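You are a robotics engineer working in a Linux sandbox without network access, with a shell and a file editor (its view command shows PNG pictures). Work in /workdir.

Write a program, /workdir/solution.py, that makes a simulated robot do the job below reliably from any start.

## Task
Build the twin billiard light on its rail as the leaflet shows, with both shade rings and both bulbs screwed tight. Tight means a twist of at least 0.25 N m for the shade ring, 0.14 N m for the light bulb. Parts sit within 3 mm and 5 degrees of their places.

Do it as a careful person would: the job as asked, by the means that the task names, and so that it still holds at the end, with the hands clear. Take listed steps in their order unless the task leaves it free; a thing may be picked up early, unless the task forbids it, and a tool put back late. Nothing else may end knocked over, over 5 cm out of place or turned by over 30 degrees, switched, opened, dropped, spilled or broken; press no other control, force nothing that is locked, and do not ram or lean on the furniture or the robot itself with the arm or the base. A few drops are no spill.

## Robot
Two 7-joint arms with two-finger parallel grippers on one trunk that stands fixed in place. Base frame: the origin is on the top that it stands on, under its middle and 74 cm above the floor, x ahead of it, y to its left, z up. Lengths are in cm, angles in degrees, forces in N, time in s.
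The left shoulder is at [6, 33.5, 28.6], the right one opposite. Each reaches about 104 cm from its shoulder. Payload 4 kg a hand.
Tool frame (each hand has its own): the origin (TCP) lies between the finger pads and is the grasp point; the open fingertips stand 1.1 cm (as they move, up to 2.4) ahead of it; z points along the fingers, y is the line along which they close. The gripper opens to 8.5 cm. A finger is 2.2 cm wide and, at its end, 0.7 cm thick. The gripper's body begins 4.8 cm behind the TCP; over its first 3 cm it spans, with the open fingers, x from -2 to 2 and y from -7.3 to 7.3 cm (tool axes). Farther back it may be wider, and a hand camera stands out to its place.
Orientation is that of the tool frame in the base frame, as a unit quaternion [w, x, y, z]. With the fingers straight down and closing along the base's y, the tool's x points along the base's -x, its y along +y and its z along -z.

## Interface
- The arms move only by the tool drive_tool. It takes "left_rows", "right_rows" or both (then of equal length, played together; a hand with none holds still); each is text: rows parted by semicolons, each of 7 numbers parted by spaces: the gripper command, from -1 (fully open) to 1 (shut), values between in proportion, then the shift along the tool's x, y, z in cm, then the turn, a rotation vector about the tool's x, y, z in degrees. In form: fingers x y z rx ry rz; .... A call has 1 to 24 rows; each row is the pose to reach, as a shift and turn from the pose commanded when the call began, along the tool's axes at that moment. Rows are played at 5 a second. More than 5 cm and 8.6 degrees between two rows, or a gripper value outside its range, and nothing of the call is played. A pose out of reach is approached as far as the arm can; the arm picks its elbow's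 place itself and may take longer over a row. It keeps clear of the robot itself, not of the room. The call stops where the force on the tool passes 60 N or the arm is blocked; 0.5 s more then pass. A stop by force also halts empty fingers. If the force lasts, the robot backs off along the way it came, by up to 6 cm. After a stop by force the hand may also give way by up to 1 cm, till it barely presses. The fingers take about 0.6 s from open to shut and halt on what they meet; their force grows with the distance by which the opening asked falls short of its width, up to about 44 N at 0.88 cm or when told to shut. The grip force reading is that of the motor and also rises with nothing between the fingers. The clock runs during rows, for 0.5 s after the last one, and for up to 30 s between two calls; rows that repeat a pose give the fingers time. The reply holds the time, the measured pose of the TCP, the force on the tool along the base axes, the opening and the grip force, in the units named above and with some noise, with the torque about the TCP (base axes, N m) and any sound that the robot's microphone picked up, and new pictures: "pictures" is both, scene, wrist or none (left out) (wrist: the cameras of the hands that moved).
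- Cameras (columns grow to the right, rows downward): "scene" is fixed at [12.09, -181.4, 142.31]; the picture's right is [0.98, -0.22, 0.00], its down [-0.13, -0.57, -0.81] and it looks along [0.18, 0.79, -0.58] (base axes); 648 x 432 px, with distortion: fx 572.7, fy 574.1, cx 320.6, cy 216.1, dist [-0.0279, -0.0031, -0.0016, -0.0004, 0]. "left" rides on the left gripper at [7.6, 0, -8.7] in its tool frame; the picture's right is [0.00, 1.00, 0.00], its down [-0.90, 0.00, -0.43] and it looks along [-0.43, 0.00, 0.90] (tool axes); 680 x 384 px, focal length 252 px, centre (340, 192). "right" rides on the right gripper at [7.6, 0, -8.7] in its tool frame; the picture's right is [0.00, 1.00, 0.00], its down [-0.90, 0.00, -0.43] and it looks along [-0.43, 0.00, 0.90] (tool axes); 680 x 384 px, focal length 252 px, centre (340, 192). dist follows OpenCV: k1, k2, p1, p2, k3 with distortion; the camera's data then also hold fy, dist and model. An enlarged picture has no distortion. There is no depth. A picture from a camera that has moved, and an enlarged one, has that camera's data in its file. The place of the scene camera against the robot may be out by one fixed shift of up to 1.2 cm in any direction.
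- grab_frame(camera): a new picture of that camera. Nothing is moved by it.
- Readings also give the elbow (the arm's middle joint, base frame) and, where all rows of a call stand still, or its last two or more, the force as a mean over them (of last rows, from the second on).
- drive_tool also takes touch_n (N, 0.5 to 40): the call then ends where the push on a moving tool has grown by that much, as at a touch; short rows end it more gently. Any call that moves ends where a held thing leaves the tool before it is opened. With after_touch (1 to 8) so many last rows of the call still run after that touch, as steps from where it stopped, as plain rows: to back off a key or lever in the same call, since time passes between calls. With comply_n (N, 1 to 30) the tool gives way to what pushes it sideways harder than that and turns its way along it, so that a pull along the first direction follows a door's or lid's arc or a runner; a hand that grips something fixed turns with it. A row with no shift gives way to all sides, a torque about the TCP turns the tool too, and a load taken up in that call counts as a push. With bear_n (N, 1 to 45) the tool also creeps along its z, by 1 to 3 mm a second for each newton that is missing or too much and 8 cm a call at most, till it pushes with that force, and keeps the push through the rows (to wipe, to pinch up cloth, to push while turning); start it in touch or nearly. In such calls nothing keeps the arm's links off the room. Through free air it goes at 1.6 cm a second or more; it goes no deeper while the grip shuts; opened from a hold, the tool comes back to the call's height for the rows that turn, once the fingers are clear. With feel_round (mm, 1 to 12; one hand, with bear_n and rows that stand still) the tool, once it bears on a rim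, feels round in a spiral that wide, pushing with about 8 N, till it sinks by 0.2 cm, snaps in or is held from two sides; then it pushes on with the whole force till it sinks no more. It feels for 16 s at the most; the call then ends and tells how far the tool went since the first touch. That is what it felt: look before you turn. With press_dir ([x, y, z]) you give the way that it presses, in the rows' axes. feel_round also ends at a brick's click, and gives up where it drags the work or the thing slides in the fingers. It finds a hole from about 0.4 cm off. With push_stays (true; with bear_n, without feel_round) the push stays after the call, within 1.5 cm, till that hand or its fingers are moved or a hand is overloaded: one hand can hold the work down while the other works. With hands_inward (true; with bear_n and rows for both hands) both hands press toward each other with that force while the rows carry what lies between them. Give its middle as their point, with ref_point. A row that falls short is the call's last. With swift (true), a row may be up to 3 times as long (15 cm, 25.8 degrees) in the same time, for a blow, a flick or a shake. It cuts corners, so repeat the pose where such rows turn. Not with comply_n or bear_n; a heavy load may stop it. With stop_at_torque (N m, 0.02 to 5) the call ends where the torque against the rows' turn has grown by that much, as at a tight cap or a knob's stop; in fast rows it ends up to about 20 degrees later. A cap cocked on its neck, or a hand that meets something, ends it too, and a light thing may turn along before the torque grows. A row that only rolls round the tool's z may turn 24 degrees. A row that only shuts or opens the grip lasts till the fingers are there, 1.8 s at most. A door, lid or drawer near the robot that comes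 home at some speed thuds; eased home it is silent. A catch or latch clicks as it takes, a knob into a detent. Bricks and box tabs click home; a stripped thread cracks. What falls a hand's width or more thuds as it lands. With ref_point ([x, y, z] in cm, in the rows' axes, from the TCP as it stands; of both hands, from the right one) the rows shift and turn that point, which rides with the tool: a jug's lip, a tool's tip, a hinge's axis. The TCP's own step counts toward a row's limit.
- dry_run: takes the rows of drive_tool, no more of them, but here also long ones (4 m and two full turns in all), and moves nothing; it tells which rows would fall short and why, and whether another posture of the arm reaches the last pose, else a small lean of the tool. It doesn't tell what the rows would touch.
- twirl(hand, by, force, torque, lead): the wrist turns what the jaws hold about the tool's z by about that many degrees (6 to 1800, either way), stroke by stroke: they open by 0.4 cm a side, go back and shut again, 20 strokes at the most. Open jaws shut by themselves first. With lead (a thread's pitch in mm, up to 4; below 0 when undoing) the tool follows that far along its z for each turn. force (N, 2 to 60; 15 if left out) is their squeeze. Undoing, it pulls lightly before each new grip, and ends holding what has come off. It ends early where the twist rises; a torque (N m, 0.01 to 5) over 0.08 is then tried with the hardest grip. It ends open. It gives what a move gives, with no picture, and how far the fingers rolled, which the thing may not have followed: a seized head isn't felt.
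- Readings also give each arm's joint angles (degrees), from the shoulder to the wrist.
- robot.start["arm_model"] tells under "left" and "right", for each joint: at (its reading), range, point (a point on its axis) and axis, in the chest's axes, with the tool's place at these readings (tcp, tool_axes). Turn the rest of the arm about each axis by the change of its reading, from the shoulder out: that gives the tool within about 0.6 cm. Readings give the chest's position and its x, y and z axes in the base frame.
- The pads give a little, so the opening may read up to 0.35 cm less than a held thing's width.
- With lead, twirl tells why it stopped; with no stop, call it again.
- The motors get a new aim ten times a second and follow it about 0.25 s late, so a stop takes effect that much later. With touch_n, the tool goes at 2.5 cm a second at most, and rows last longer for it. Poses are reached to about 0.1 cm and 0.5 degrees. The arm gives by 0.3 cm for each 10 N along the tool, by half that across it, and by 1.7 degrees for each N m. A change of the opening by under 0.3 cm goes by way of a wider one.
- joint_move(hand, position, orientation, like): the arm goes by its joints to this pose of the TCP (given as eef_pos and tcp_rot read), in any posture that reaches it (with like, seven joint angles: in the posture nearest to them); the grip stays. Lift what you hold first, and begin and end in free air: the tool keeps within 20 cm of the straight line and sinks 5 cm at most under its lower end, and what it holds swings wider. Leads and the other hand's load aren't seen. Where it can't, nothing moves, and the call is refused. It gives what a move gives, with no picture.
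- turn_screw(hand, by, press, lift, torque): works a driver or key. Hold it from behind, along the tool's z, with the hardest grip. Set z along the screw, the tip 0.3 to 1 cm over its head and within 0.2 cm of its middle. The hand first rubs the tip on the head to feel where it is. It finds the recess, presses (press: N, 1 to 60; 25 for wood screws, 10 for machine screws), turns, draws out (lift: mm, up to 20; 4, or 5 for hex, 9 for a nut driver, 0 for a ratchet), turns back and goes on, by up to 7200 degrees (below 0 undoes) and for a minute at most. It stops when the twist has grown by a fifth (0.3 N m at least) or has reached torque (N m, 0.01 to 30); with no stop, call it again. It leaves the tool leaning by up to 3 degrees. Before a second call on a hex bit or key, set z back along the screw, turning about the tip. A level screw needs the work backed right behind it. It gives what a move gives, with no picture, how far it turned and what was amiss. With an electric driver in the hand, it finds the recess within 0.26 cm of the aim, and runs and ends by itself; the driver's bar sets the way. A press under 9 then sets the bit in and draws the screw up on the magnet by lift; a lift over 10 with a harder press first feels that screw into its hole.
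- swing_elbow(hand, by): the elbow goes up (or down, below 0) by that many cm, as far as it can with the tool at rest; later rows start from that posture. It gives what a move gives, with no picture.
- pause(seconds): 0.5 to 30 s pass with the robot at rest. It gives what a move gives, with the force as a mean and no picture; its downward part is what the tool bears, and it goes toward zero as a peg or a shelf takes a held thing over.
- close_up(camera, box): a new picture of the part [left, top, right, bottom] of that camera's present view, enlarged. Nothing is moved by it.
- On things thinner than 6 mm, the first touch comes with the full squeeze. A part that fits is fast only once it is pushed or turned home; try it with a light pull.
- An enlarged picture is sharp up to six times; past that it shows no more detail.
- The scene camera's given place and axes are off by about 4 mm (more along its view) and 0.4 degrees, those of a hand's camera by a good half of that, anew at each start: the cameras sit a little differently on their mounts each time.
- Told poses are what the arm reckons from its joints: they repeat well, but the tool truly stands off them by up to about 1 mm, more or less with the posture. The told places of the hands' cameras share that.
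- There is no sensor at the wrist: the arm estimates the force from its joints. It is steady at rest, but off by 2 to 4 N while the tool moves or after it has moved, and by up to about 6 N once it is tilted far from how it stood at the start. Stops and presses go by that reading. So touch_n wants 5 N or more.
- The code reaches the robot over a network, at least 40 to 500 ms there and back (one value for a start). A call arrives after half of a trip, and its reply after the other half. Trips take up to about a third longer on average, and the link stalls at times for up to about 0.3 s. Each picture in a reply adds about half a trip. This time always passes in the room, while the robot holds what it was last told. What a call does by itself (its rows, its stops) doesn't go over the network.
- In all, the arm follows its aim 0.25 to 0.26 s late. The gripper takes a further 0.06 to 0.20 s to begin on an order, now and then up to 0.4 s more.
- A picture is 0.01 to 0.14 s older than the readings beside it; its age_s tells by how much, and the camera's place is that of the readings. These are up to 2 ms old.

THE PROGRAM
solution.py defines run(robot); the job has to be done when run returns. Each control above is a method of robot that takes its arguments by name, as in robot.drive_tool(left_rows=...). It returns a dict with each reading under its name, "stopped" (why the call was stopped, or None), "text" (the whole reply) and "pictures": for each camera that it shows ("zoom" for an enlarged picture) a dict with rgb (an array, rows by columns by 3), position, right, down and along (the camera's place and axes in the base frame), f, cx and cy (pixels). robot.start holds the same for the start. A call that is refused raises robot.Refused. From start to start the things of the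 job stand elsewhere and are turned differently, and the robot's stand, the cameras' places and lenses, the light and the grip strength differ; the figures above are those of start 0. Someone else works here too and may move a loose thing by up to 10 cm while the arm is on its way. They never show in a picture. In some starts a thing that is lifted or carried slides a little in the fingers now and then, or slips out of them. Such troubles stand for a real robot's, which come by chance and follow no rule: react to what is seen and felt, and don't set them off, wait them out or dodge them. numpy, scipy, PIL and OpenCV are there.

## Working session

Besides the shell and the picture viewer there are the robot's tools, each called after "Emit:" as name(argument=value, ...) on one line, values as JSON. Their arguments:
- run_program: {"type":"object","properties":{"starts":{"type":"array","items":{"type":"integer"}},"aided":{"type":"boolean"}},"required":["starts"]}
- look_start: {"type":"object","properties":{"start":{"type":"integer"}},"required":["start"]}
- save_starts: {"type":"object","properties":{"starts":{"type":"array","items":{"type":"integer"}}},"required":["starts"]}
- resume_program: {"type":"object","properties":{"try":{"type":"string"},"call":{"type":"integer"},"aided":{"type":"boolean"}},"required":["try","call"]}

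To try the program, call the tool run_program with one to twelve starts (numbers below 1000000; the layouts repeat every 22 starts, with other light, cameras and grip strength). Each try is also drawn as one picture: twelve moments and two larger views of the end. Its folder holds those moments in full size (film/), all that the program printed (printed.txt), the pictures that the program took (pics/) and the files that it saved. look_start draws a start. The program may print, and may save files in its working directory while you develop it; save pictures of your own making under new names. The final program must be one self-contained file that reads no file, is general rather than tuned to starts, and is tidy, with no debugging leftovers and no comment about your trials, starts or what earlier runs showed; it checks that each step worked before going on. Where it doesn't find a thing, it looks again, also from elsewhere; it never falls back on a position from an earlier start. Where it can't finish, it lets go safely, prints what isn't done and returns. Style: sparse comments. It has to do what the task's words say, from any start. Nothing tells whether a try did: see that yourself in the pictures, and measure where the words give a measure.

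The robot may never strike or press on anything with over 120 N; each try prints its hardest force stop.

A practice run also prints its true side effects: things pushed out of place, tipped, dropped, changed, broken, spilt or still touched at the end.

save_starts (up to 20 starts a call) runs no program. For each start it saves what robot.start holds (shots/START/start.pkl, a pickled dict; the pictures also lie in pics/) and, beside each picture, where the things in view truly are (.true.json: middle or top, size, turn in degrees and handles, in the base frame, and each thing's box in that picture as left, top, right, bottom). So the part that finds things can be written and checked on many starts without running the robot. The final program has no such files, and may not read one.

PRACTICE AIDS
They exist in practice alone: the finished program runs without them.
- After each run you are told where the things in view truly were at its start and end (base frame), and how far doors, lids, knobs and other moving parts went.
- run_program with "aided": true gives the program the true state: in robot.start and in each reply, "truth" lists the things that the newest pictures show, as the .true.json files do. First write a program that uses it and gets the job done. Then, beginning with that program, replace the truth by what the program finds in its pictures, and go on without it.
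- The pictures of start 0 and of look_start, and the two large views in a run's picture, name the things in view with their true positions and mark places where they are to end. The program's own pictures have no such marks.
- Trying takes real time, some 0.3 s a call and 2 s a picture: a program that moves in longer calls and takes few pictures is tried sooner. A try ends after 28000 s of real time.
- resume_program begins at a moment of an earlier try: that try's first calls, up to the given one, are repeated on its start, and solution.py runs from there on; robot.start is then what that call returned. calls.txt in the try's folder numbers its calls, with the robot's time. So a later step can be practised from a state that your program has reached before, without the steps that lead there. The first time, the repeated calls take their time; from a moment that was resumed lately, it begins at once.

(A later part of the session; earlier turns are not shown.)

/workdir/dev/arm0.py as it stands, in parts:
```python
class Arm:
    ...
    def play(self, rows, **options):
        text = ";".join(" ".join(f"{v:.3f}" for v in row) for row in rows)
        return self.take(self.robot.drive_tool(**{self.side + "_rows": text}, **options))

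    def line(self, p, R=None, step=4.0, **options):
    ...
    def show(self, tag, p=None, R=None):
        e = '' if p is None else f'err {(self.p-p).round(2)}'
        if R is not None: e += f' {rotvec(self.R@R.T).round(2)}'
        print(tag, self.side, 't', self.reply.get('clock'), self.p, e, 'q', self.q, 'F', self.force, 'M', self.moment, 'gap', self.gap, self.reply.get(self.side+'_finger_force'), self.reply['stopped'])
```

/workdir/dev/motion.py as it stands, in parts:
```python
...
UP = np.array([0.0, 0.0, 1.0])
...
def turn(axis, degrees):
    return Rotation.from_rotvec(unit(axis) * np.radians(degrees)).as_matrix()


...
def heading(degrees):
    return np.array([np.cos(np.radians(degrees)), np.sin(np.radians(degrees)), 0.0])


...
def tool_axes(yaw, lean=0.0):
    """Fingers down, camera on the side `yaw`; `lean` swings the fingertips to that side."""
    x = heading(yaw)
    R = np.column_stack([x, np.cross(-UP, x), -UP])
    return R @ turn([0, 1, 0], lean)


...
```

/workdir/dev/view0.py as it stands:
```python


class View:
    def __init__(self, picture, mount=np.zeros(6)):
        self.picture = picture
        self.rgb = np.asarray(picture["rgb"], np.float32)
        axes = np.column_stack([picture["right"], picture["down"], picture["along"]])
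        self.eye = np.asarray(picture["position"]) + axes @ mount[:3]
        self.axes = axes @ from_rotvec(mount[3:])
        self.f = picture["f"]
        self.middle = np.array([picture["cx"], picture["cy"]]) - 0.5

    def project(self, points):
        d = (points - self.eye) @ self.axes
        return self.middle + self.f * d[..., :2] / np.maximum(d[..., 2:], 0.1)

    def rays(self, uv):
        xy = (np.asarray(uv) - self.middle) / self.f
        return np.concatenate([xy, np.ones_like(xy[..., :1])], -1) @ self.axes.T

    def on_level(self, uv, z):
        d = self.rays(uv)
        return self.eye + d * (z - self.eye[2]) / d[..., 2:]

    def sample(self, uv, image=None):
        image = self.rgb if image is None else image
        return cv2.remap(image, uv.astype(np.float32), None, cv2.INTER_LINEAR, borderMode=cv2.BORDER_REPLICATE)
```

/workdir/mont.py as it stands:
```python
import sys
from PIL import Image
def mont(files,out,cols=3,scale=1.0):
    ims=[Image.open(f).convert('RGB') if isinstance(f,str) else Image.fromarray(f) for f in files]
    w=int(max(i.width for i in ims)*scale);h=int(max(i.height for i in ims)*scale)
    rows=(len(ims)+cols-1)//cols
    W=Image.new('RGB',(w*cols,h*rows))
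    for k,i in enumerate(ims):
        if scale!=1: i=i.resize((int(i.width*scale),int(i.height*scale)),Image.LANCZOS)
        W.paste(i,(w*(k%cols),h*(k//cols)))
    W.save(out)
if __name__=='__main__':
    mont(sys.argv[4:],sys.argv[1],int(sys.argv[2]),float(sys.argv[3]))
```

View /workdir/pics/m.png

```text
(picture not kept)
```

```bash
cd /workdir && ls dev runs && cat > dev/t3.py <<'E'
import pickle,json
exec(open('dev/motion.py').read()+open('dev/view0.py').read())
from PIL import Image
np.set_printoptions(precision=3,suppress=True,linewidth=200)
v=pickle.load(open('runs/006_start3/views.pkl','rb'))
n,p,R,pic,_=v[5]
V=View(pic)
print('cam in tool',R.T@(V.eye-p))
for name,uv in dict(tipL=(1591-1360,507-384),tipR=(1804-1360,507-384),topL=(1546-1360,602-384),topR=(1846-1360,602-384),topLb=(1565-1360,678-384)).items():
    d=R.T@V.rays(np.array(uv,float));e=R.T@(V.eye-p)
    x=-1.1 if name.endswith('b') else 1.1
    print(name,e+d*(x-e[0])/d[0])
im=cv2.resize(pic['rgb'][40:320,140:540],None,fx=3,fy=3,interpolation=cv2.INTER_CUBIC)
Image.fromarray(((im/255.)**0.6*255).astype(np.uint8)).save('pics/m.png')
E
python3 dev/t3.py
```

```text
dev:
arm0.py
e1.py
e2.py
motion.py
t1.py
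t2.py
view0.py

runs:
003_start10
003_start3
004_start10
004_start3
005_start3
006_start3
cam in tool [ 7.623  0.01  -8.69 ]
tipL [ 1.1   -2.724  1.345]
tipR [1.1   2.614 1.358]
topL [ 1.1   -2.891 -1.912]
topR [ 1.1    2.763 -1.902]
topLb [-1.1   -2.826 -1.81 ]
```

View /workdir/pics/m.png

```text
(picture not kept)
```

```bash
cd /workdir && sed -n '28,50p' runs/006_start3/calls.txt | cut -c1-120 | tr '\n' '|' && cat > dev/ex.py <<'E'

import pickle
OUT=[]
def snap(a,n,c,rad,near=6):
    R=a.R; cam=dict(position=a.p+R@[7.6,0,-8.7],right=R@[0,1,0],down=R@[-.903,0,-.43],along=R@[-.43,0,.903],f=252,cx=340,cy=192)
    d=np.array(c)-cam['position']; z=d@cam['along']
    u,v,s=cam['cx']+cam['f']*(d@cam['right'])/z, cam['cy']+cam['f']*(d@cam['down'])/z, cam['f']/z
    m=rad*s
    b=[int(x) for x in (max(0,u-m),max(0,v-m),min(680,u+m),min(384,v+m))]
    if rad>10:
        r=a.robot.grab_frame(camera=a.side);pic=r['pictures'][a.side]
    else:
        r=a.robot.close_up(camera=a.side,box=b);pic=r['pictures']['zoom']
    OUT.append((n,a.p,a.R,pic,r.get('truth')))
    print('snap',n,a.p,[(t['name'][-6:],t['centre'],t.get('tilt'),t.get('yaw')) for t in r.get('truth',[]) if np.linalg.norm(np.array(t['centre'])-c)<near])
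    pickle.dump(OUT,open('views.pkl','wb'))
def width(w): return float(np.clip(1-2*w/8.5,-1,1))
def fingers(a,w):
    a.fingers=width(w); a.play([[a.fingers,0,0,0,0,0,0]]); a.show(f'fingers {w}')
E
cat > dev/e3.py <<'E'

def run(robot):
    a=Arm(robot,'right')
    R=tool_axes(45)
    S=np.array([37.9,-4.6,10.7])
    c=(42.8,-23.7)
    fingers(a,7.2)
    a.line(np.array([*c,16]),R)
    for zg,w,last in ((5.7,5.45,0),(5.0,0,0),(5.3,5.45,1)):
        p=np.array([*c,zg]);a.line(p+3*UP,R);a.line(p,R,step=1)
        fingers(a,w)
        a.line(p+3*UP,R,step=0.7);a.show('lift');snap(a,'lift',a.p,4.5)
        if not last:
            a.line(p+0.1*UP,R,step=0.7);fingers(a,7.2)
    h=zg-4.1
    a.line(np.array([*c,15]),R);a.show('lift')
    a.line(S+UP*(h+2)-R[:,0]*5,R);snap(a,'gside',a.p+R@[2,0,2],6)
    a.line(S+UP*(h+1),R);a.line(S+UP*(h+.5),R);a.show('over');snap(a,'gover',a.p,4.5)
    a.line(np.array([*S[:2],8.5+h]),R,step=0.25,touch_n=12);a.show('down')
    fingers(a,7.2)
    a.line(S+UP*5,R);snap(a,'gdone',S,4.5)
    # shade
    C=np.array([21.6,-20.2,1.7]);n=heading(-10)
    a.line(C+[3,0,18],tool_axes(30));a.show('above shade');snap(a,'shade',C,12)
    R=tool_axes(80);R=turn(np.cross(UP,n),39)@R
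    g=n*9.0+UP*4.75
    a.line(C+g-R[:,2]*6+UP*3,R);fingers(a,3);a.line(C+g-R[:,2]*4,R);a.show('pre');snap(a,'pre',C,12)
    a.line(C+g,R,step=1,touch_n=10);a.show('at');snap(a,'at',C,12)
    fingers(a,0);snap(a,'grip',C,12)
    a.line(C+g+UP*3,R,step=.7);a.show('lift');snap(a,'lift',C+3*UP,12)
    a.line(C+g+UP*11,R,step=2);a.show('lift');snap(a,'lift',C+11*UP,12)
    robot.grab_frame(camera='scene')
    a.line(S+g+UP*2,R,step=2);a.line(S+g+UP*.7,R);a.show('over');snap(a,'over',S,12);snap(a,'over',S,4)
    a.line(np.array([*S[:2],9.0])+g,R,step=0.25,touch_n=8);a.show('down');snap(a,'down',S,4)
E
cat dev/motion.py dev/arm0.py dev/ex.py dev/e3.py > solution.py
```

```text
28 42.1 s close_up|29 43.4 s drive_tool|30 45.0 s drive_tool|31 45.1 s close_up|32 46.1 s drive_tool|33 46.9 s drive_tool|34 47.0 s close_up|35 51.6 s drive_tool|36 51.7 s close_up|37 52.7 s drive_tool|38 53.9 s drive_tool|39 54.0 s close_up|40 55.8 s drive_tool|41 56.8 s drive_tool|42 57.6 s drive_tool|43 59.3 s drive_tool|44 59.5 s close_up|45 60.7 s drive_tool|46 62.3 s drive_tool|47 62.4 s close_up|48 63.5 s drive_tool|49 64.2 s drive_tool|50 64.3 s close_up|
```

Emit:
resume_program(try="runs/006_start3", call=38, aided=true)

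```text
start 3: the program ran to its end; ended at 110 s after 52 calls; force stops 0; side effects: light shade a is still touched; picture: runs/007_start3/film.png
truly, at the start (base frame, cm): ribbed lamp collar middle [49.1, -17.3, 3.6], turned 135.0 degrees; shade gasket middle [42.8, -23.7, 4.4], turned 135.0 degrees; lamp shade middle [21.6, -20.2, 4.7], turned 135.0 degrees; brass washer middle [36.4, -30.1, 4.3], turned 135.0 degrees; ribbed lamp collar middle [68.2, 1.8, 3.6], turned 135.0 degrees; shade gasket middle [74.6, 8.1, 4.4], turned 135.0 degrees; lamp shade middle [71.1, 29.3, 4.7], turned 135.0 degrees; brass washer middle [81.0, 14.5, 4.3], turned 135.0 degrees; shade ring middle [30.1, -36.4, 2.4], turned 135.0 degrees; light bulb middle [55.9, -10.6, 6.0], turned 135.0 degrees; shade ring middle [87.3, 20.9, 2.4], turned 135.0 degrees; light bulb middle [61.5, -5.0, 6.0], turned 135.0 degrees; light rail middle [46.7, 4.2, 6.2], turned 45.0 degrees; billiard light leaflet middle [34.3, 32.9, 13.3], turned 43.0 degrees; lamp work board middle [50.6, 0.4, 2.3], turned 45.0 degrees; teal t-shirt middle [43.8, 67.7, 3.5], its own corners (two of the hem, then the upper outer ends) [[46.4, 73.7, 0.1], [46.1, 66.8, 0.1], [35.6, 61.0, 0.1], [39.4, 68.8, 0.1]], the middle of its top edge [41.2, 68.1, 7.7], 17% lying open
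truly, at the end (base frame, cm): ribbed lamp collar middle [37.9, -4.6, 6.6], turned 134.0 degrees; shade gasket middle [43.5, -22.7, 4.0], turned 146.0 degrees; lamp shade middle [37.9, -4.6, 12.2], turned 136.0 degrees; brass washer middle [36.4, -30.0, 4.3], turned 135.0 degrees; ribbed lamp collar middle [68.2, 1.8, 3.6], turned 135.0 degrees; shade gasket middle [74.6, 8.1, 4.4], turned 135.0 degrees; lamp shade middle [71.1, 29.3, 4.7], turned 135.0 degrees; brass washer middle [81.0, 14.5, 4.3], turned 135.0 degrees; shade ring middle [30.0, -36.4, 2.4], turned 135.0 degrees; light bulb middle [55.9, -10.6, 6.0], turned 135.0 degrees; shade ring middle [87.3, 20.9, 2.4], turned 135.0 degrees; light bulb middle [61.5, -4.9, 6.0], turned 135.0 degrees; light rail middle [46.7, 4.2, 6.2], turned 45.0 degrees; lamp work board middle [50.6, 0.4, 2.3], turned 45.0 degrees; billiard light leaflet middle [34.3, 32.9, 13.3], turned 43.0 degrees
ght hand): the force on the tool changed by as much as was asked; the commanded pose now lies on the row's line, as far along as the tool got
fingers 7.2 right t 87.3 [37.92 -4.62 10.47]  q [ 33.5  31.5 -11.1 106.8   8.1  42.3  -4.2] F [-0.5 -0.3  0.2] M [ 0.07 -0.06  0.  ] gap 7.23 0.0 None
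snap gdone [37.81 -4.49 15.71] [('collar', [37.9, -4.6, 6.6], 0, 134.0)]
above shade right t 90.5 [ 24.7  -20.35  19.73]  q [ 24.1  -2.3  -9.2 131.6  -0.5  50.4  -2.5] F [-0.2  0.3 -0.4] M [-0.09  0.01 -0.04] gap 7.23 0.0 None
snap shade [ 24.7  -20.35  19.73] [(' shade', [21.6, -20.1, 4.7], 0, 135.0)]
fingers 3 right t 94.2 [ 34.15 -22.48  14.04]  q [  1.5  40.  -10.7  97.8  -7.   79.6  71.2] F [-1.   0.4  0.2] M [0.09 0.02 0.09] gap 3.04 0.1 None
pre right t 95.3 [ 32.95 -22.15   9.51]  q [  2.1  44.  -10.8 101.5  -6.5  71.9  71.8] F [-1.  -0.5  1.5] M [-0.04 -0.33  0.07] gap 3.04 0.1 None
snap pre [ 32.95 -22.15   9.51] [(' shade', [21.6, -20.1, 4.7], 0, 135.0)]
at right t 97.9 [ 30.42 -21.77   6.48]  q [  2.7  45.9 -11.2 107.   -6.8  64.4  71.9] F [-0.3 -1.1  1.5] M [ 0.13 -0.12  0.05] gap 3.04 0.1 None
snap at [ 30.42 -21.77   6.48] [(' shade', [21.6, -20.1, 4.7], 0, 135.0)]
fingers 0 right t 99.5 [ 30.44 -21.78   6.49]  q [  2.7  45.7 -11.2 107.1  -6.7  64.2  71.8] F [-0.5 -0.2  0.3] M [ 0.05 -0.14  0.07] gap 0.29 30.9 None
snap grip [ 30.44 -21.78   6.49] [(' shade', [21.6, -20.3, 4.9], 2, 136.0)]
lift right t 101.2 [ 30.55 -21.86   9.44]  q [  1.6  42.2 -11.9 106.5  -7.3  68.3  71.6] F [-1.8  0.1 -3.3] M [-0.06 -0.27  0.1 ] gap 0.29 31.1 None
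snap lift [ 30.55 -21.86   9.44] [(' shade', [21.7, -20.2, 7.9], 2, 135.0)]
lift right t 103.0 [ 30.42 -21.7   17.51]  q [  2.2  33.1 -11.7 103.3  -8.6  80.5  70.3] F [-1.  -1.1 -3.3] M [ 0.   -0.17 -0.15] gap 0.29 31.3 None
snap lift [ 30.42 -21.7   17.51] [(' shade', [21.6, -20.1, 15.9], 2, 136.0)]
over right t 107.4 [46.76 -6.17 16.11]  q [ 16.4  57.4 -12.5  54.7 -11.5 100.9  54.7] F [-0.8  0.1 -1.6] M [-0.09 -0.41  0.22] gap 0.29 30.9 None
snap over [46.76 -6.17 16.11] [('collar', [37.9, -4.6, 6.6], 0, 134.0), (' shade', [37.9, -4.6, 14.5], 2, 135.0)]
snap over [46.76 -6.17 16.11] [('collar', [37.9, -4.6, 6.6], 0, 134.0), (' shade', [37.9, -4.6, 14.5], 2, 135.0)]
down right t 110.3 [46.83 -6.16 13.83]  q [ 16.3  58.9 -12.5  55.9 -11.   98.2  56.1] F [-0.2 -0.5 -1.9] M [ 0.07 -0.25  0.18] gap 0.29 30.9 None
snap down [46.83 -6.16 13.83] [('collar', [37.9, -4.6, 6.6], 0, 134.0), (' shade', [37.9, -4.6, 12.2], 2, 136.0)]
```

```bash
cd /workdir; head -18 runs/007_start3/printed.txt | sed -E 's/q \[[^]]*\]//' | cut -c1-200; python3 -c "
import pickle
from mont import mont
v=pickle.load(open('runs/007_start3/views.pkl','rb'))
print([x[0] for x in v])
mont([v[i][3]['rgb'] for i in (0,1,2,8,9,11,12,13,14)],'pics/m.png',3,0.8)
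"
```

```text
fingers 7.2 right t 55.1 [37.89 -4.54 15.66]   F [-0.6 -1.2 -0.8] M [ 0.18 -0.11 -0.01] gap 7.2 0.2 None
fingers 5.45 right t 60.4 [ 42.82 -23.65   5.69]   F [-0.8 -0.3  1.2] M [-0.1  -0.22  0.15] gap 5.79 13.6 None
lift right t 61.5 [ 42.83 -23.64   6.35]   F [-0.1  0.  -0.1] M [ 0.19  0.02 -0.01] gap 5.6 5.9 stopped in row 3 (right hand): the held thing left the tool; the commanded pose is now the measured one
snap lift [ 42.83 -23.64   6.35] [('gasket', [42.7, -23.7, 4.5], 0, 135.0)]
fingers 7.2 right t 64.6 [ 42.83 -23.63   6.52]   F [-0.8 -0.4 -0.2] M [ 0.01  0.04 -0.27] gap 7.28 0.0 None
fingers 0 right t 68.3 [ 42.82 -23.72   5.05]   F [-1.  -1.  -0.3] M [-0.13 -0.04  0.17] gap 5.79 35.9 None
lift right t 70.4 [ 42.77 -23.66   7.95]   F [-0.2 -1.2 -1.2] M [ 0.03 -0.07 -0.08] gap 2.85 35.8 None
snap lift [ 42.77 -23.66   7.95] [('gasket', [42.8, -23.6, 6.1], 3, 136.0)]
fingers 7.2 right t 73.8 [ 42.8  -23.67   6.86]   F [-0.3 -0.9  0.7] M [-0.17 -0.11  0.28] gap 7.23 0.0 None
fingers 5.45 right t 76.8 [ 42.42 -23.51   5.17]   F [-3.6  2.5 -1. ] M [0.14 0.19 0.18] gap 5.52 2.1 None
lift right t 78.4 [ 43.14 -23.85   8.43]   F [-1.1  0.  -1.4] M [ 0.06 -0.16 -0.04] gap 5.44 0.0 None
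snap lift [ 43.14 -23.85   8.43] [('gasket', [43.5, -22.7, 4.0], 43, 146.0)]
lift right t 79.5 [ 42.82 -23.78  15.04]   F [-1.2 -0.8 -0.3] M [ 0.01 -0.32 -0.06] gap 5.44 0.0 None
snap gside [34.36 -7.96 13.77] [('collar', [37.9, -4.6, 6.6], 0, 134.0)]
over right t 83.2 [37.85 -4.61 12.37]   F [-0.9 -0.8  0.6] M [ 0.08 -0.16  0.17] gap 5.44 0.0 None
snap gover [37.85 -4.61 12.37] [('collar', [37.9, -4.6, 6.6], 0, 134.0)]
down right t 86.3 [37.91 -4.54 10.5 ]   F [-0.1 -1.8  3.3] M [0.29 0.   0.13] gap 5.44 0.1 stopped in row 11 (right hand): the force on the tool changed by as much as was asked; the commanded pose now
fingers 7.2 right t 87.3 [37.92 -4.62 10.47]   F [-0.5 -0.3  0.2] M [ 0.07 -0.06  0.  ] gap 7.23 0.0 None
['lift', 'lift', 'lift', 'gside', 'gover', 'gdone', 'shade', 'pre', 'at', 'grip', 'lift', 'lift', 'over', 'over', 'down']
```

View /workdir/pics/m.png

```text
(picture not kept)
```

```bash
cd /workdir
cat > dev/e4.py <<'E'

def run(robot):
    a=Arm(robot,'right')
    R=tool_axes(45)
    c=(42.8,-23.7)
    a.fingers=width(6.6)
    a.line(np.array([*c,16]),R)
    def st(tag):
        r=a.reply
        print(tag,r['clock'],a.p[2],a.gap,r['right_finger_force'],(r['stopped'] or '')[28:60],[(t['centre'],t['size'],t['tilt']) for t in r.get('truth',[]) if 'gask' in t['name'] and t['centre'][1]<0])
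    for zg,w,step in ((5.2,5.65,0.2),(5.2,5.55,0.2),(5.2,5.4,0.2),(5.2,5.6,1)):
        p=np.array([*c,zg]);a.line(p+1*UP,R);a.line(p,R,step=1,pictures='wrist')
        a.fingers=width(w);a.play([[a.fingers,0,0,0,0,0,0]]);st(f'grip {w}')
        n=int(1/step)
        for i in range(n):
            a.play([[a.fingers,0,0,-step,0,0,0]]);st(' up')
        a.play([[a.fingers,0,0,0,0,0,0]]*10);st(' wait')
        snap(a,'lift',a.p,4.5)
        a.line(p+0.1*UP,R,step=0.3);a.fingers=width(6.6);a.play([[a.fingers,0,0,0,0,0,0]]);st(' open')
E
cat dev/motion.py dev/arm0.py dev/ex.py dev/e4.py > solution.py
```

```text
(no output)
```

Emit:
resume_program(try="runs/006_start3", call=38, aided=true)

```text
start 3: the program ran to its end; ended at 105 s after 45 calls; force stops 0; side effects: none; picture: runs/008_start3/film.png
truly, at the start (base frame, cm): ribbed lamp collar middle [49.1, -17.3, 3.6], turned 135.0 degrees; shade gasket middle [42.8, -23.7, 4.4], turned 135.0 degrees; lamp shade middle [21.6, -20.2, 4.7], turned 135.0 degrees; brass washer middle [36.4, -30.1, 4.3], turned 135.0 degrees; ribbed lamp collar middle [68.2, 1.8, 3.6], turned 135.0 degrees; shade gasket middle [74.6, 8.1, 4.4], turned 135.0 degrees; lamp shade middle [71.1, 29.3, 4.7], turned 135.0 degrees; brass washer middle [81.0, 14.5, 4.3], turned 135.0 degrees; shade ring middle [30.1, -36.4, 2.4], turned 135.0 degrees; light bulb middle [55.9, -10.6, 6.0], turned 135.0 degrees; shade ring middle [87.3, 20.9, 2.4], turned 135.0 degrees; light bulb middle [61.5, -5.0, 6.0], turned 135.0 degrees; light rail middle [46.7, 4.2, 6.2], turned 45.0 degrees; billiard light leaflet middle [34.3, 32.9, 13.3], turned 43.0 degrees; lamp work board middle [50.6, 0.4, 2.3], turned 45.0 degrees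; teal t-shirt middle [43.8, 67.7, 3.5], its own corners (two of the hem, then the upper outer ends) [[46.4, 73.7, 0.1], [46.1, 66.8, 0.1], [35.6, 61.0, 0.1], [39.4, 68.8, 0.1]], the middle of its top edge [41.2, 68.1, 7.7], 17% lying open
truly, at the end (base frame, cm): ribbed lamp collar middle [37.9, -4.6, 6.6], turned 134.0 degrees; shade gasket middle [42.8, -23.7, 4.4], turned 135.0 degrees; lamp shade middle [21.6, -20.2, 4.7], turned 135.0 degrees; brass washer middle [36.4, -30.1, 4.3], turned 135.0 degrees; ribbed lamp collar middle [68.2, 1.8, 3.6], turned 135.0 degrees; shade gasket middle [74.6, 8.1, 4.4], turned 135.0 degrees; lamp shade middle [71.1, 29.3, 4.7], turned 135.0 degrees; brass washer middle [81.0, 14.5, 4.3], turned 135.0 degrees; shade ring middle [30.1, -36.4, 2.4], turned 135.0 degrees; light bulb middle [55.9, -10.6, 6.0], turned 135.0 degrees; shade ring middle [87.3, 20.9, 2.4], turned 135.0 degrees; light bulb middle [61.5, -5.0, 6.0], turned 135.0 degrees; lamp work board middle [50.6, 0.4, 2.3], turned 45.0 degrees; light rail middle [46.7, 4.2, 6.2], turned 45.0 degrees; billiard light leaflet middle [34.3, 32.9, 13.3], turned 43.0 degrees
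grip 5.65 58.5 5.24 5.79 2.3  [([42.8, -23.7, 4.5], [5.8, 5.8, 0.5], 4)]
 up 59.3 5.46 5.76 1.1  [([42.8, -23.7, 4.6], [5.8, 5.8, 0.5], 4)]
 up 60.2 5.62 5.73 0.4  [([42.8, -23.7, 4.6], [5.8, 5.8, 0.5], 4)]
 up 61.0 5.83 5.73 0.7  [([42.8, -23.7, 4.6], [5.8, 5.8, 0.5], 4)]
 up 61.8 6.03 5.73 0.9  [([42.8, -23.7, 4.6], [5.8, 5.8, 0.5], 4)]
 up 62.6 6.27 5.73 1.1  [([42.8, -23.7, 4.6], [5.8, 5.8, 0.5], 4)]
 wait 65.2 6.25 5.79 6.2  [([42.8, -23.7, 4.6], [5.8, 5.8, 0.5], 4)]
snap lift [ 42.8  -23.7    6.25] [('gasket', [42.8, -23.7, 4.6], 4, 135.0)]
 open 68.4 5.58 6.64 0.1  [([42.9, -23.7, 4.4], [5.8, 5.8, 0.5], 0)]
grip 5.55 71.3 5.2 5.76 6.2  [([42.8, -23.7, 4.4], [5.8, 5.8, 0.5], 0)]
 up 72.1 5.4 5.73 4.3  [([42.9, -23.7, 4.5], [5.8, 5.8, 0.5], 1)]
 up 72.9 5.59 5.73 4.5  [([42.9, -23.6, 4.5], [5.8, 5.8, 0.5], 1)]
 up 73.7 5.8 5.73 3.6  [([42.9, -23.6, 4.5], [5.8, 5.8, 0.5], 2)]
 up 74.5 6.01 5.73 3.5  [([42.9, -23.6, 4.6], [5.8, 5.8, 0.5], 2)]
 up 75.3 6.23 5.68 3.0  [([42.8, -23.7, 4.5], [5.8, 5.8, 0.5], 2)]
 wait 77.9 6.22 5.79 8.1  [([42.8, -23.6, 4.6], [5.8, 5.8, 0.5], 2)]
snap lift [ 42.84 -23.66   6.22] [('gasket', [42.8, -23.6, 4.6], 2, 135.0)]
 open 81.3 5.59 6.64 0.0  [([42.9, -23.7, 4.4], [5.8, 5.8, 0.5], 0)]
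grip 5.4 84.0 5.21 5.76 13.7  [([42.8, -23.7, 4.4], [5.8, 5.8, 0.5], 0)]
 up 85.4 5.41 5.76 13.0  [([42.8, -23.7, 4.5], [5.8, 5.8, 0.5], 0)]
 up 87.2 5.63 5.76 8.7 ): the held thing left the tool; [([42.8, -23.7, 4.4], [5.8, 5.8, 0.5], 0)]
 up 88.0 5.82 5.68 10.0  [([42.8, -23.7, 4.5], [5.8, 5.8, 0.5], 0)]
 up 88.8 5.98 5.63 6.5  [([42.8, -23.7, 4.5], [5.8, 5.8, 0.5], 0)]
 up 90.2 6.26 5.76 8.3 ): the held thing left the tool; [([42.8, -23.7, 4.4], [5.8, 5.8, 0.5], 0)]
 wait 92.8 6.26 5.79 14.7  [([42.8, -23.7, 4.4], [5.8, 5.8, 0.5], 0)]
snap lift [ 42.81 -23.67   6.26] [('gasket', [42.8, -23.7, 4.4], 0, 135.0)]
 open 96.0 5.95 6.59 0.1  [([42.8, -23.7, 4.4], [5.8, 5.8, 0.5], 0)]
grip 5.6 98.6 5.21 5.79 3.6  [([42.8, -23.6, 4.5], [5.8, 5.8, 0.5], 4)]
 up 99.4 6.24 5.63 1.0  [([42.8, -23.6, 5.1], [5.8, 5.8, 0.5], 4)]
 wait 102.0 6.14 5.63 0.7  [([42.8, -23.6, 5.0], [5.8, 5.8, 0.5], 4)]
snap lift [ 42.78 -23.63   6.14] [('gasket', [42.8, -23.6, 5.0], 4, 135.0)]
 open 104.6 5.45 6.64 0.1  [([42.8, -23.7, 4.4], [5.8, 5.8, 0.5], 0)]
```

```bash
cd /workdir && cat > dev/e4.py <<'E'

def run(robot):
    a=Arm(robot,'right')
    R=tool_axes(45)
    c=(42.8,-23.68)
    S=np.array([37.88,-4.6,10.7])
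    a.fingers=width(6.6)
    a.line(np.array([*c,16]),R)
    def st(tag):
        r=a.reply
        t=[(t['centre'],t['tilt']) for t in r.get('truth',[]) if 'gask' in t['name'] and t['centre'][1]<0]
        print(tag,a.p[2],a.gap,r['right_finger_force'],(r['stopped'] or '')[28:60],t,'ahead',round(a.p[2]-t[0][0][2],2),end='\n' if tag in(' open',) else ' |')
        return np.array(t[0][0])
    tests=((5.65,1.5),(5.6,1.5),(5.55,1.5),(5.5,1.5),(5.4,1.5),(5.65,3),(5.6,3),(5.5,3),(5.3,3),(5.7,2),(5.55,2))
    for i,(w,step) in enumerate(tests):
        p=np.array([*c,4.9]);a.line(p+0.5*UP,R);a.line(p,R,step=1,pictures='wrist' if i==0 else 'none')
        a.fingers=width(w);a.play([[a.fingers,0,0,0,0,0,0]]);st(f'grip {w} {step}')
        a.play([[a.fingers,0,0,-step,0,0,0]]*3);g=st(' up')
        if i==len(tests)-1: break
        a.line(np.array([*c,a.p[2]-g[2]+4.45]),R,step=0.5);a.fingers=width(6.6);a.play([[a.fingers,0,0,0,0,0,0]]);print()
    a.line(np.array([*c,14]),R,step=2)
    a.line(S+UP*3-R[:,0]*5,R,step=2);snap(a,'gside',a.p+R@[2,0,2],6)
    a.line(S+UP*2.5,R,step=2);g=st('over');h=a.p[2]-g[2]+.25
    a.line(S+UP*(h+.4),R);st('over');snap(a,'gover',a.p,4.5)
    for i in range(5):
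        if a.p[2]<11.05: break
        a.play([[a.fingers,0,0,0.3,0,0,0]]);st('down')
    snap(a,'gdown',a.p,4.5)
    a.fingers=width(6.6);a.play([[a.fingers,0,0,0,0,0,0]]);st(' open')
    a.line(S+UP*5,R);snap(a,'gdone',S,4.5)
E
cat dev/motion.py dev/arm0.py dev/ex.py dev/e4.py > solution.py
```

```text
(no output)
```

Emit:
resume_program(try="runs/006_start3", call=38, aided=true)

```text
start 3: the program ran to its end; ended at 136 s after 80 calls; force stops 0; side effects: none; picture: runs/009_start3/film.png
truly, at the start (base frame, cm): ribbed lamp collar middle [49.1, -17.3, 3.6], turned 135.0 degrees; shade gasket middle [42.8, -23.7, 4.4], turned 135.0 degrees; lamp shade middle [21.6, -20.2, 4.7], turned 135.0 degrees; brass washer middle [36.4, -30.1, 4.3], turned 135.0 degrees; ribbed lamp collar middle [68.2, 1.8, 3.6], turned 135.0 degrees; shade gasket middle [74.6, 8.1, 4.4], turned 135.0 degrees; lamp shade middle [71.1, 29.3, 4.7], turned 135.0 degrees; brass washer middle [81.0, 14.5, 4.3], turned 135.0 degrees; shade ring middle [30.1, -36.4, 2.4], turned 135.0 degrees; light bulb middle [55.9, -10.6, 6.0], turned 135.0 degrees; shade ring middle [87.3, 20.9, 2.4], turned 135.0 degrees; light bulb middle [61.5, -5.0, 6.0], turned 135.0 degrees; light rail middle [46.7, 4.2, 6.2], turned 45.0 degrees; billiard light leaflet middle [34.3, 32.9, 13.3], turned 43.0 degrees; lamp work board middle [50.6, 0.4, 2.3], turned 45.0 degrees; teal t-shirt middle [43.8, 67.7, 3.5], its own corners (two of the hem, then the upper outer ends) [[46.4, 73.7, 0.1], [46.1, 66.8, 0.1], [35.6, 61.0, 0.1], [39.4, 68.8, 0.1]], the middle of its top edge [41.2, 68.1, 7.7], 17% lying open
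truly, at the end (base frame, cm): ribbed lamp collar middle [37.9, -4.6, 6.6], turned 135.0 degrees; shade gasket middle [37.8, -4.6, 8.8], turned 134.0 degrees; lamp shade middle [21.6, -20.2, 4.7], turned 135.0 degrees; brass washer middle [36.4, -30.1, 4.3], turned 135.0 degrees; ribbed lamp collar middle [68.2, 1.8, 3.6], turned 135.0 degrees; shade gasket middle [74.6, 8.1, 4.4], turned 135.0 degrees; lamp shade middle [71.1, 29.3, 4.7], turned 135.0 degrees; brass washer middle [81.0, 14.5, 4.3], turned 135.0 degrees; shade ring middle [30.1, -36.4, 2.4], turned 135.0 degrees; light bulb middle [55.9, -10.6, 6.0], turned 135.0 degrees; shade ring middle [87.3, 20.9, 2.4], turned 135.0 degrees; light bulb middle [61.5, -4.9, 6.0], turned 135.0 degrees; light rail middle [46.7, 4.2, 6.2], turned 45.0 degrees; lamp work board middle [50.6, 0.4, 2.3], turned 45.0 degrees; billiard light leaflet middle [34.3, 32.9, 13.3], turned 43.0 degrees
grip 5.65 1.5 4.89 5.76 2.1  [([42.8, -23.7, 4.5], 4)] ahead 0.39 | up 6.41 5.73 0.8  [([42.8, -23.7, 5.7], 3)] ahead 0.71 |
grip 5.6 1.5 4.92 5.76 13.8  [([42.8, -23.7, 4.4], 0)] ahead 0.52 | up 6.38 5.63 0.4 ): the held thing left the tool; [([42.8, -23.8, 5.3], 0)] ahead 1.08 |
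grip 5.55 1.5 4.93 5.76 4.9  [([42.7, -23.7, 4.4], 0)] ahead 0.53 | up 6.45 5.6 1.2 ): the held thing left the tool; [([42.8, -23.7, 5.4], 1)] ahead 1.05 |
grip 5.5 1.5 4.9 5.76 7.2  [([42.7, -23.7, 4.5], 2)] ahead 0.4 | up 6.38 5.52 0.1 ): the held thing left the tool; [([42.7, -23.7, 5.5], 2)] ahead 0.88 |
grip 5.4 1.5 4.89 5.76 13.1  [([42.7, -23.8, 4.4], 1)] ahead 0.49 | up 6.43 5.73 0.0 ): the held thing left the tool; [([42.7, -23.8, 4.4], 0)] ahead 2.03 |
grip 5.65 3 4.87 5.76 3.7  [([42.8, -23.8, 4.5], 4)] ahead 0.37 | up 7.98 5.63 0.7  [([42.8, -23.8, 7.2], 4)] ahead 0.78 |
grip 5.6 3 4.85 5.76 4.4  [([42.7, -23.7, 4.4], 0)] ahead 0.45 | up 8.0 5.63 0.7 ): the held thing left the tool; [([42.7, -23.8, 7.1], 1)] ahead 0.9 |
grip 5.5 3 4.82 5.76 9.6  [([42.7, -23.7, 4.5], 4)] ahead 0.32 | up 7.91 5.84 0.1 ): the held thing left the tool; [([42.9, -23.7, 4.4], 0)] ahead 3.51 |
grip 5.3 3 4.97 5.76 17.0  [([42.9, -23.7, 4.5], 1)] ahead 0.47 | up 7.71 5.44 0.0 ): the held thing left the tool; [([43.0, -23.7, 6.1], 1)] ahead 1.61 |
grip 5.7 2 4.98 5.79 1.6  [([42.9, -23.7, 4.5], 3)] ahead 0.48 | up 7.0 5.73 0.8  [([42.9, -23.7, 6.3], 4)] ahead 0.7 |
grip 5.55 2 4.88 5.76 6.4  [([42.8, -23.6, 4.4], 1)] ahead 0.48 | up 6.95 5.57 0.4 ): the held thing left the tool; [([42.8, -23.6, 6.1], 1)] ahead 0.85 |snap gside [34.33 -8.14 13.56] [('collar', [37.9, -4.6, 6.6], 0, 134.0), ('gasket', [34.4, -8.1, 12.0], 1, 134.0)]
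over 13.23 5.57 0.9  [([38.0, -4.5, 11.6], 2)] ahead 1.63 |over 12.93 5.57 0.1  [([37.9, -4.6, 10.1], 10)] ahead 2.83 |snap gover [37.84 -4.63 12.93] [('gasket', [37.8, -4.6, 8.8], 0, 134.0)]
down 12.64 5.57 0.0  [([37.8, -4.6, 8.8], 0)] ahead 3.84 |down 12.37 5.57 0.1  [([37.8, -4.6, 8.8], 0)] ahead 3.57 |down 12.09 5.57 0.0  [([37.8, -4.6, 8.8], 0)] ahead 3.29 |down 11.72 5.57 0.0  [([37.8, -4.6, 8.8], 0)] ahead 2.92 |down 11.39 5.57 0.1  [([37.8, -4.6, 8.8], 0)] ahead 2.59 |snap gdown [37.85 -4.59 11.39] [('collar', [37.9, -4.6, 6.6], 0, 135.0), ('gasket', [37.8, -4.6, 8.8], 0, 134.0)]
 open 11.4 6.64 0.0  [([37.8, -4.6, 8.8], 0)] ahead 2.6
snap gdone [37.82 -4.67 15.83] [('collar', [37.9, -4.6, 6.6], 0, 135.0), ('gasket', [37.8, -4.6, 8.8], 0, 134.0)]
```

```bash
cd /workdir && cat > dev/e4.py <<'E'

def run(robot):
    a=Arm(robot,'right')
    R=tool_axes(45)
    c=(42.8,-23.68)
    S=np.array([37.86,-4.6,10.7])
    a.fingers=width(6.6)
    a.line(np.array([*c,16]),R)
    def st(tag):
        r=a.reply
        t=[(t['centre'],t['tilt']) for t in r.get('truth',[]) if 'gask' in t['name'] and t['centre'][1]<0]
        print(tag,a.gap,r['right_finger_force'],'LEFT' if r['stopped'] else '','tilt',t[0][1],'ahead',round(a.p[2]-t[0][0][2],2),end='\n' if tag in(' open',) else ' |')
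        return np.array(t[0][0])
    tests=(5.68,5.35,5.0,4.6,-5.3,-5.0,-4.6,5.2)
    for i,w in enumerate(tests):
        p=np.array([*c,4.5]);a.line(p+0.5*UP,R);a.line(p,R,step=1,pictures='wrist' if i==0 else 'none')
        a.fingers=width(5.68);a.play([[a.fingers,0,0,0,0,0,0]]);st(f'grip {w}')
        if w<0:
            a.fingers=width(-w);a.play([[width(5.68),0,0,-1.5,0,0,0]]+[[a.fingers,0,0,-2,0,0,0]]*2);g=st('up+')
        else:
            a.play([[a.fingers,0,0,-2,0,0,0]]);g=st('up')
            a.fingers=width(w);a.play([[a.fingers,0,0,0,0,0,0]]);g=st('tight')
        if i==len(tests)-1: break
        for k in range(3):
            a.play([[a.fingers,0,y,0,0,0,0] for y in (1,3,5,5,3,1,0)]);g=st('sw')
        a.line(np.array([*c,a.p[2]-g[2]+4.8]),R,step=0.5);a.fingers=width(6.1);a.play([[a.fingers,0,0,0,0,0,0]]*4);g=st('rel');print(g)
        a.fingers=width(6.6)
    a.line(np.array([*c,14]),R,step=2);st('up')
    a.line(S+UP*2.5,R,step=2);g=st('over');h=a.p[2]-g[2]+.25
    a.line(S+UP*(h+.05),R);print(st('over'));snap(a,'gover',a.p,4.5)
    a.fingers=width(6.0);a.play([[a.fingers,0,0,0,0,0,0]]);st(' open')
    a.play([[a.fingers,0,0,0,0,0,0]]*4);st(' open')
    a.line(S+UP*5,R);snap(a,'gdone',S,4.5)
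E
cat dev/motion.py dev/arm0.py dev/ex.py dev/e4.py > solution.py
```

```text
(no output)
```

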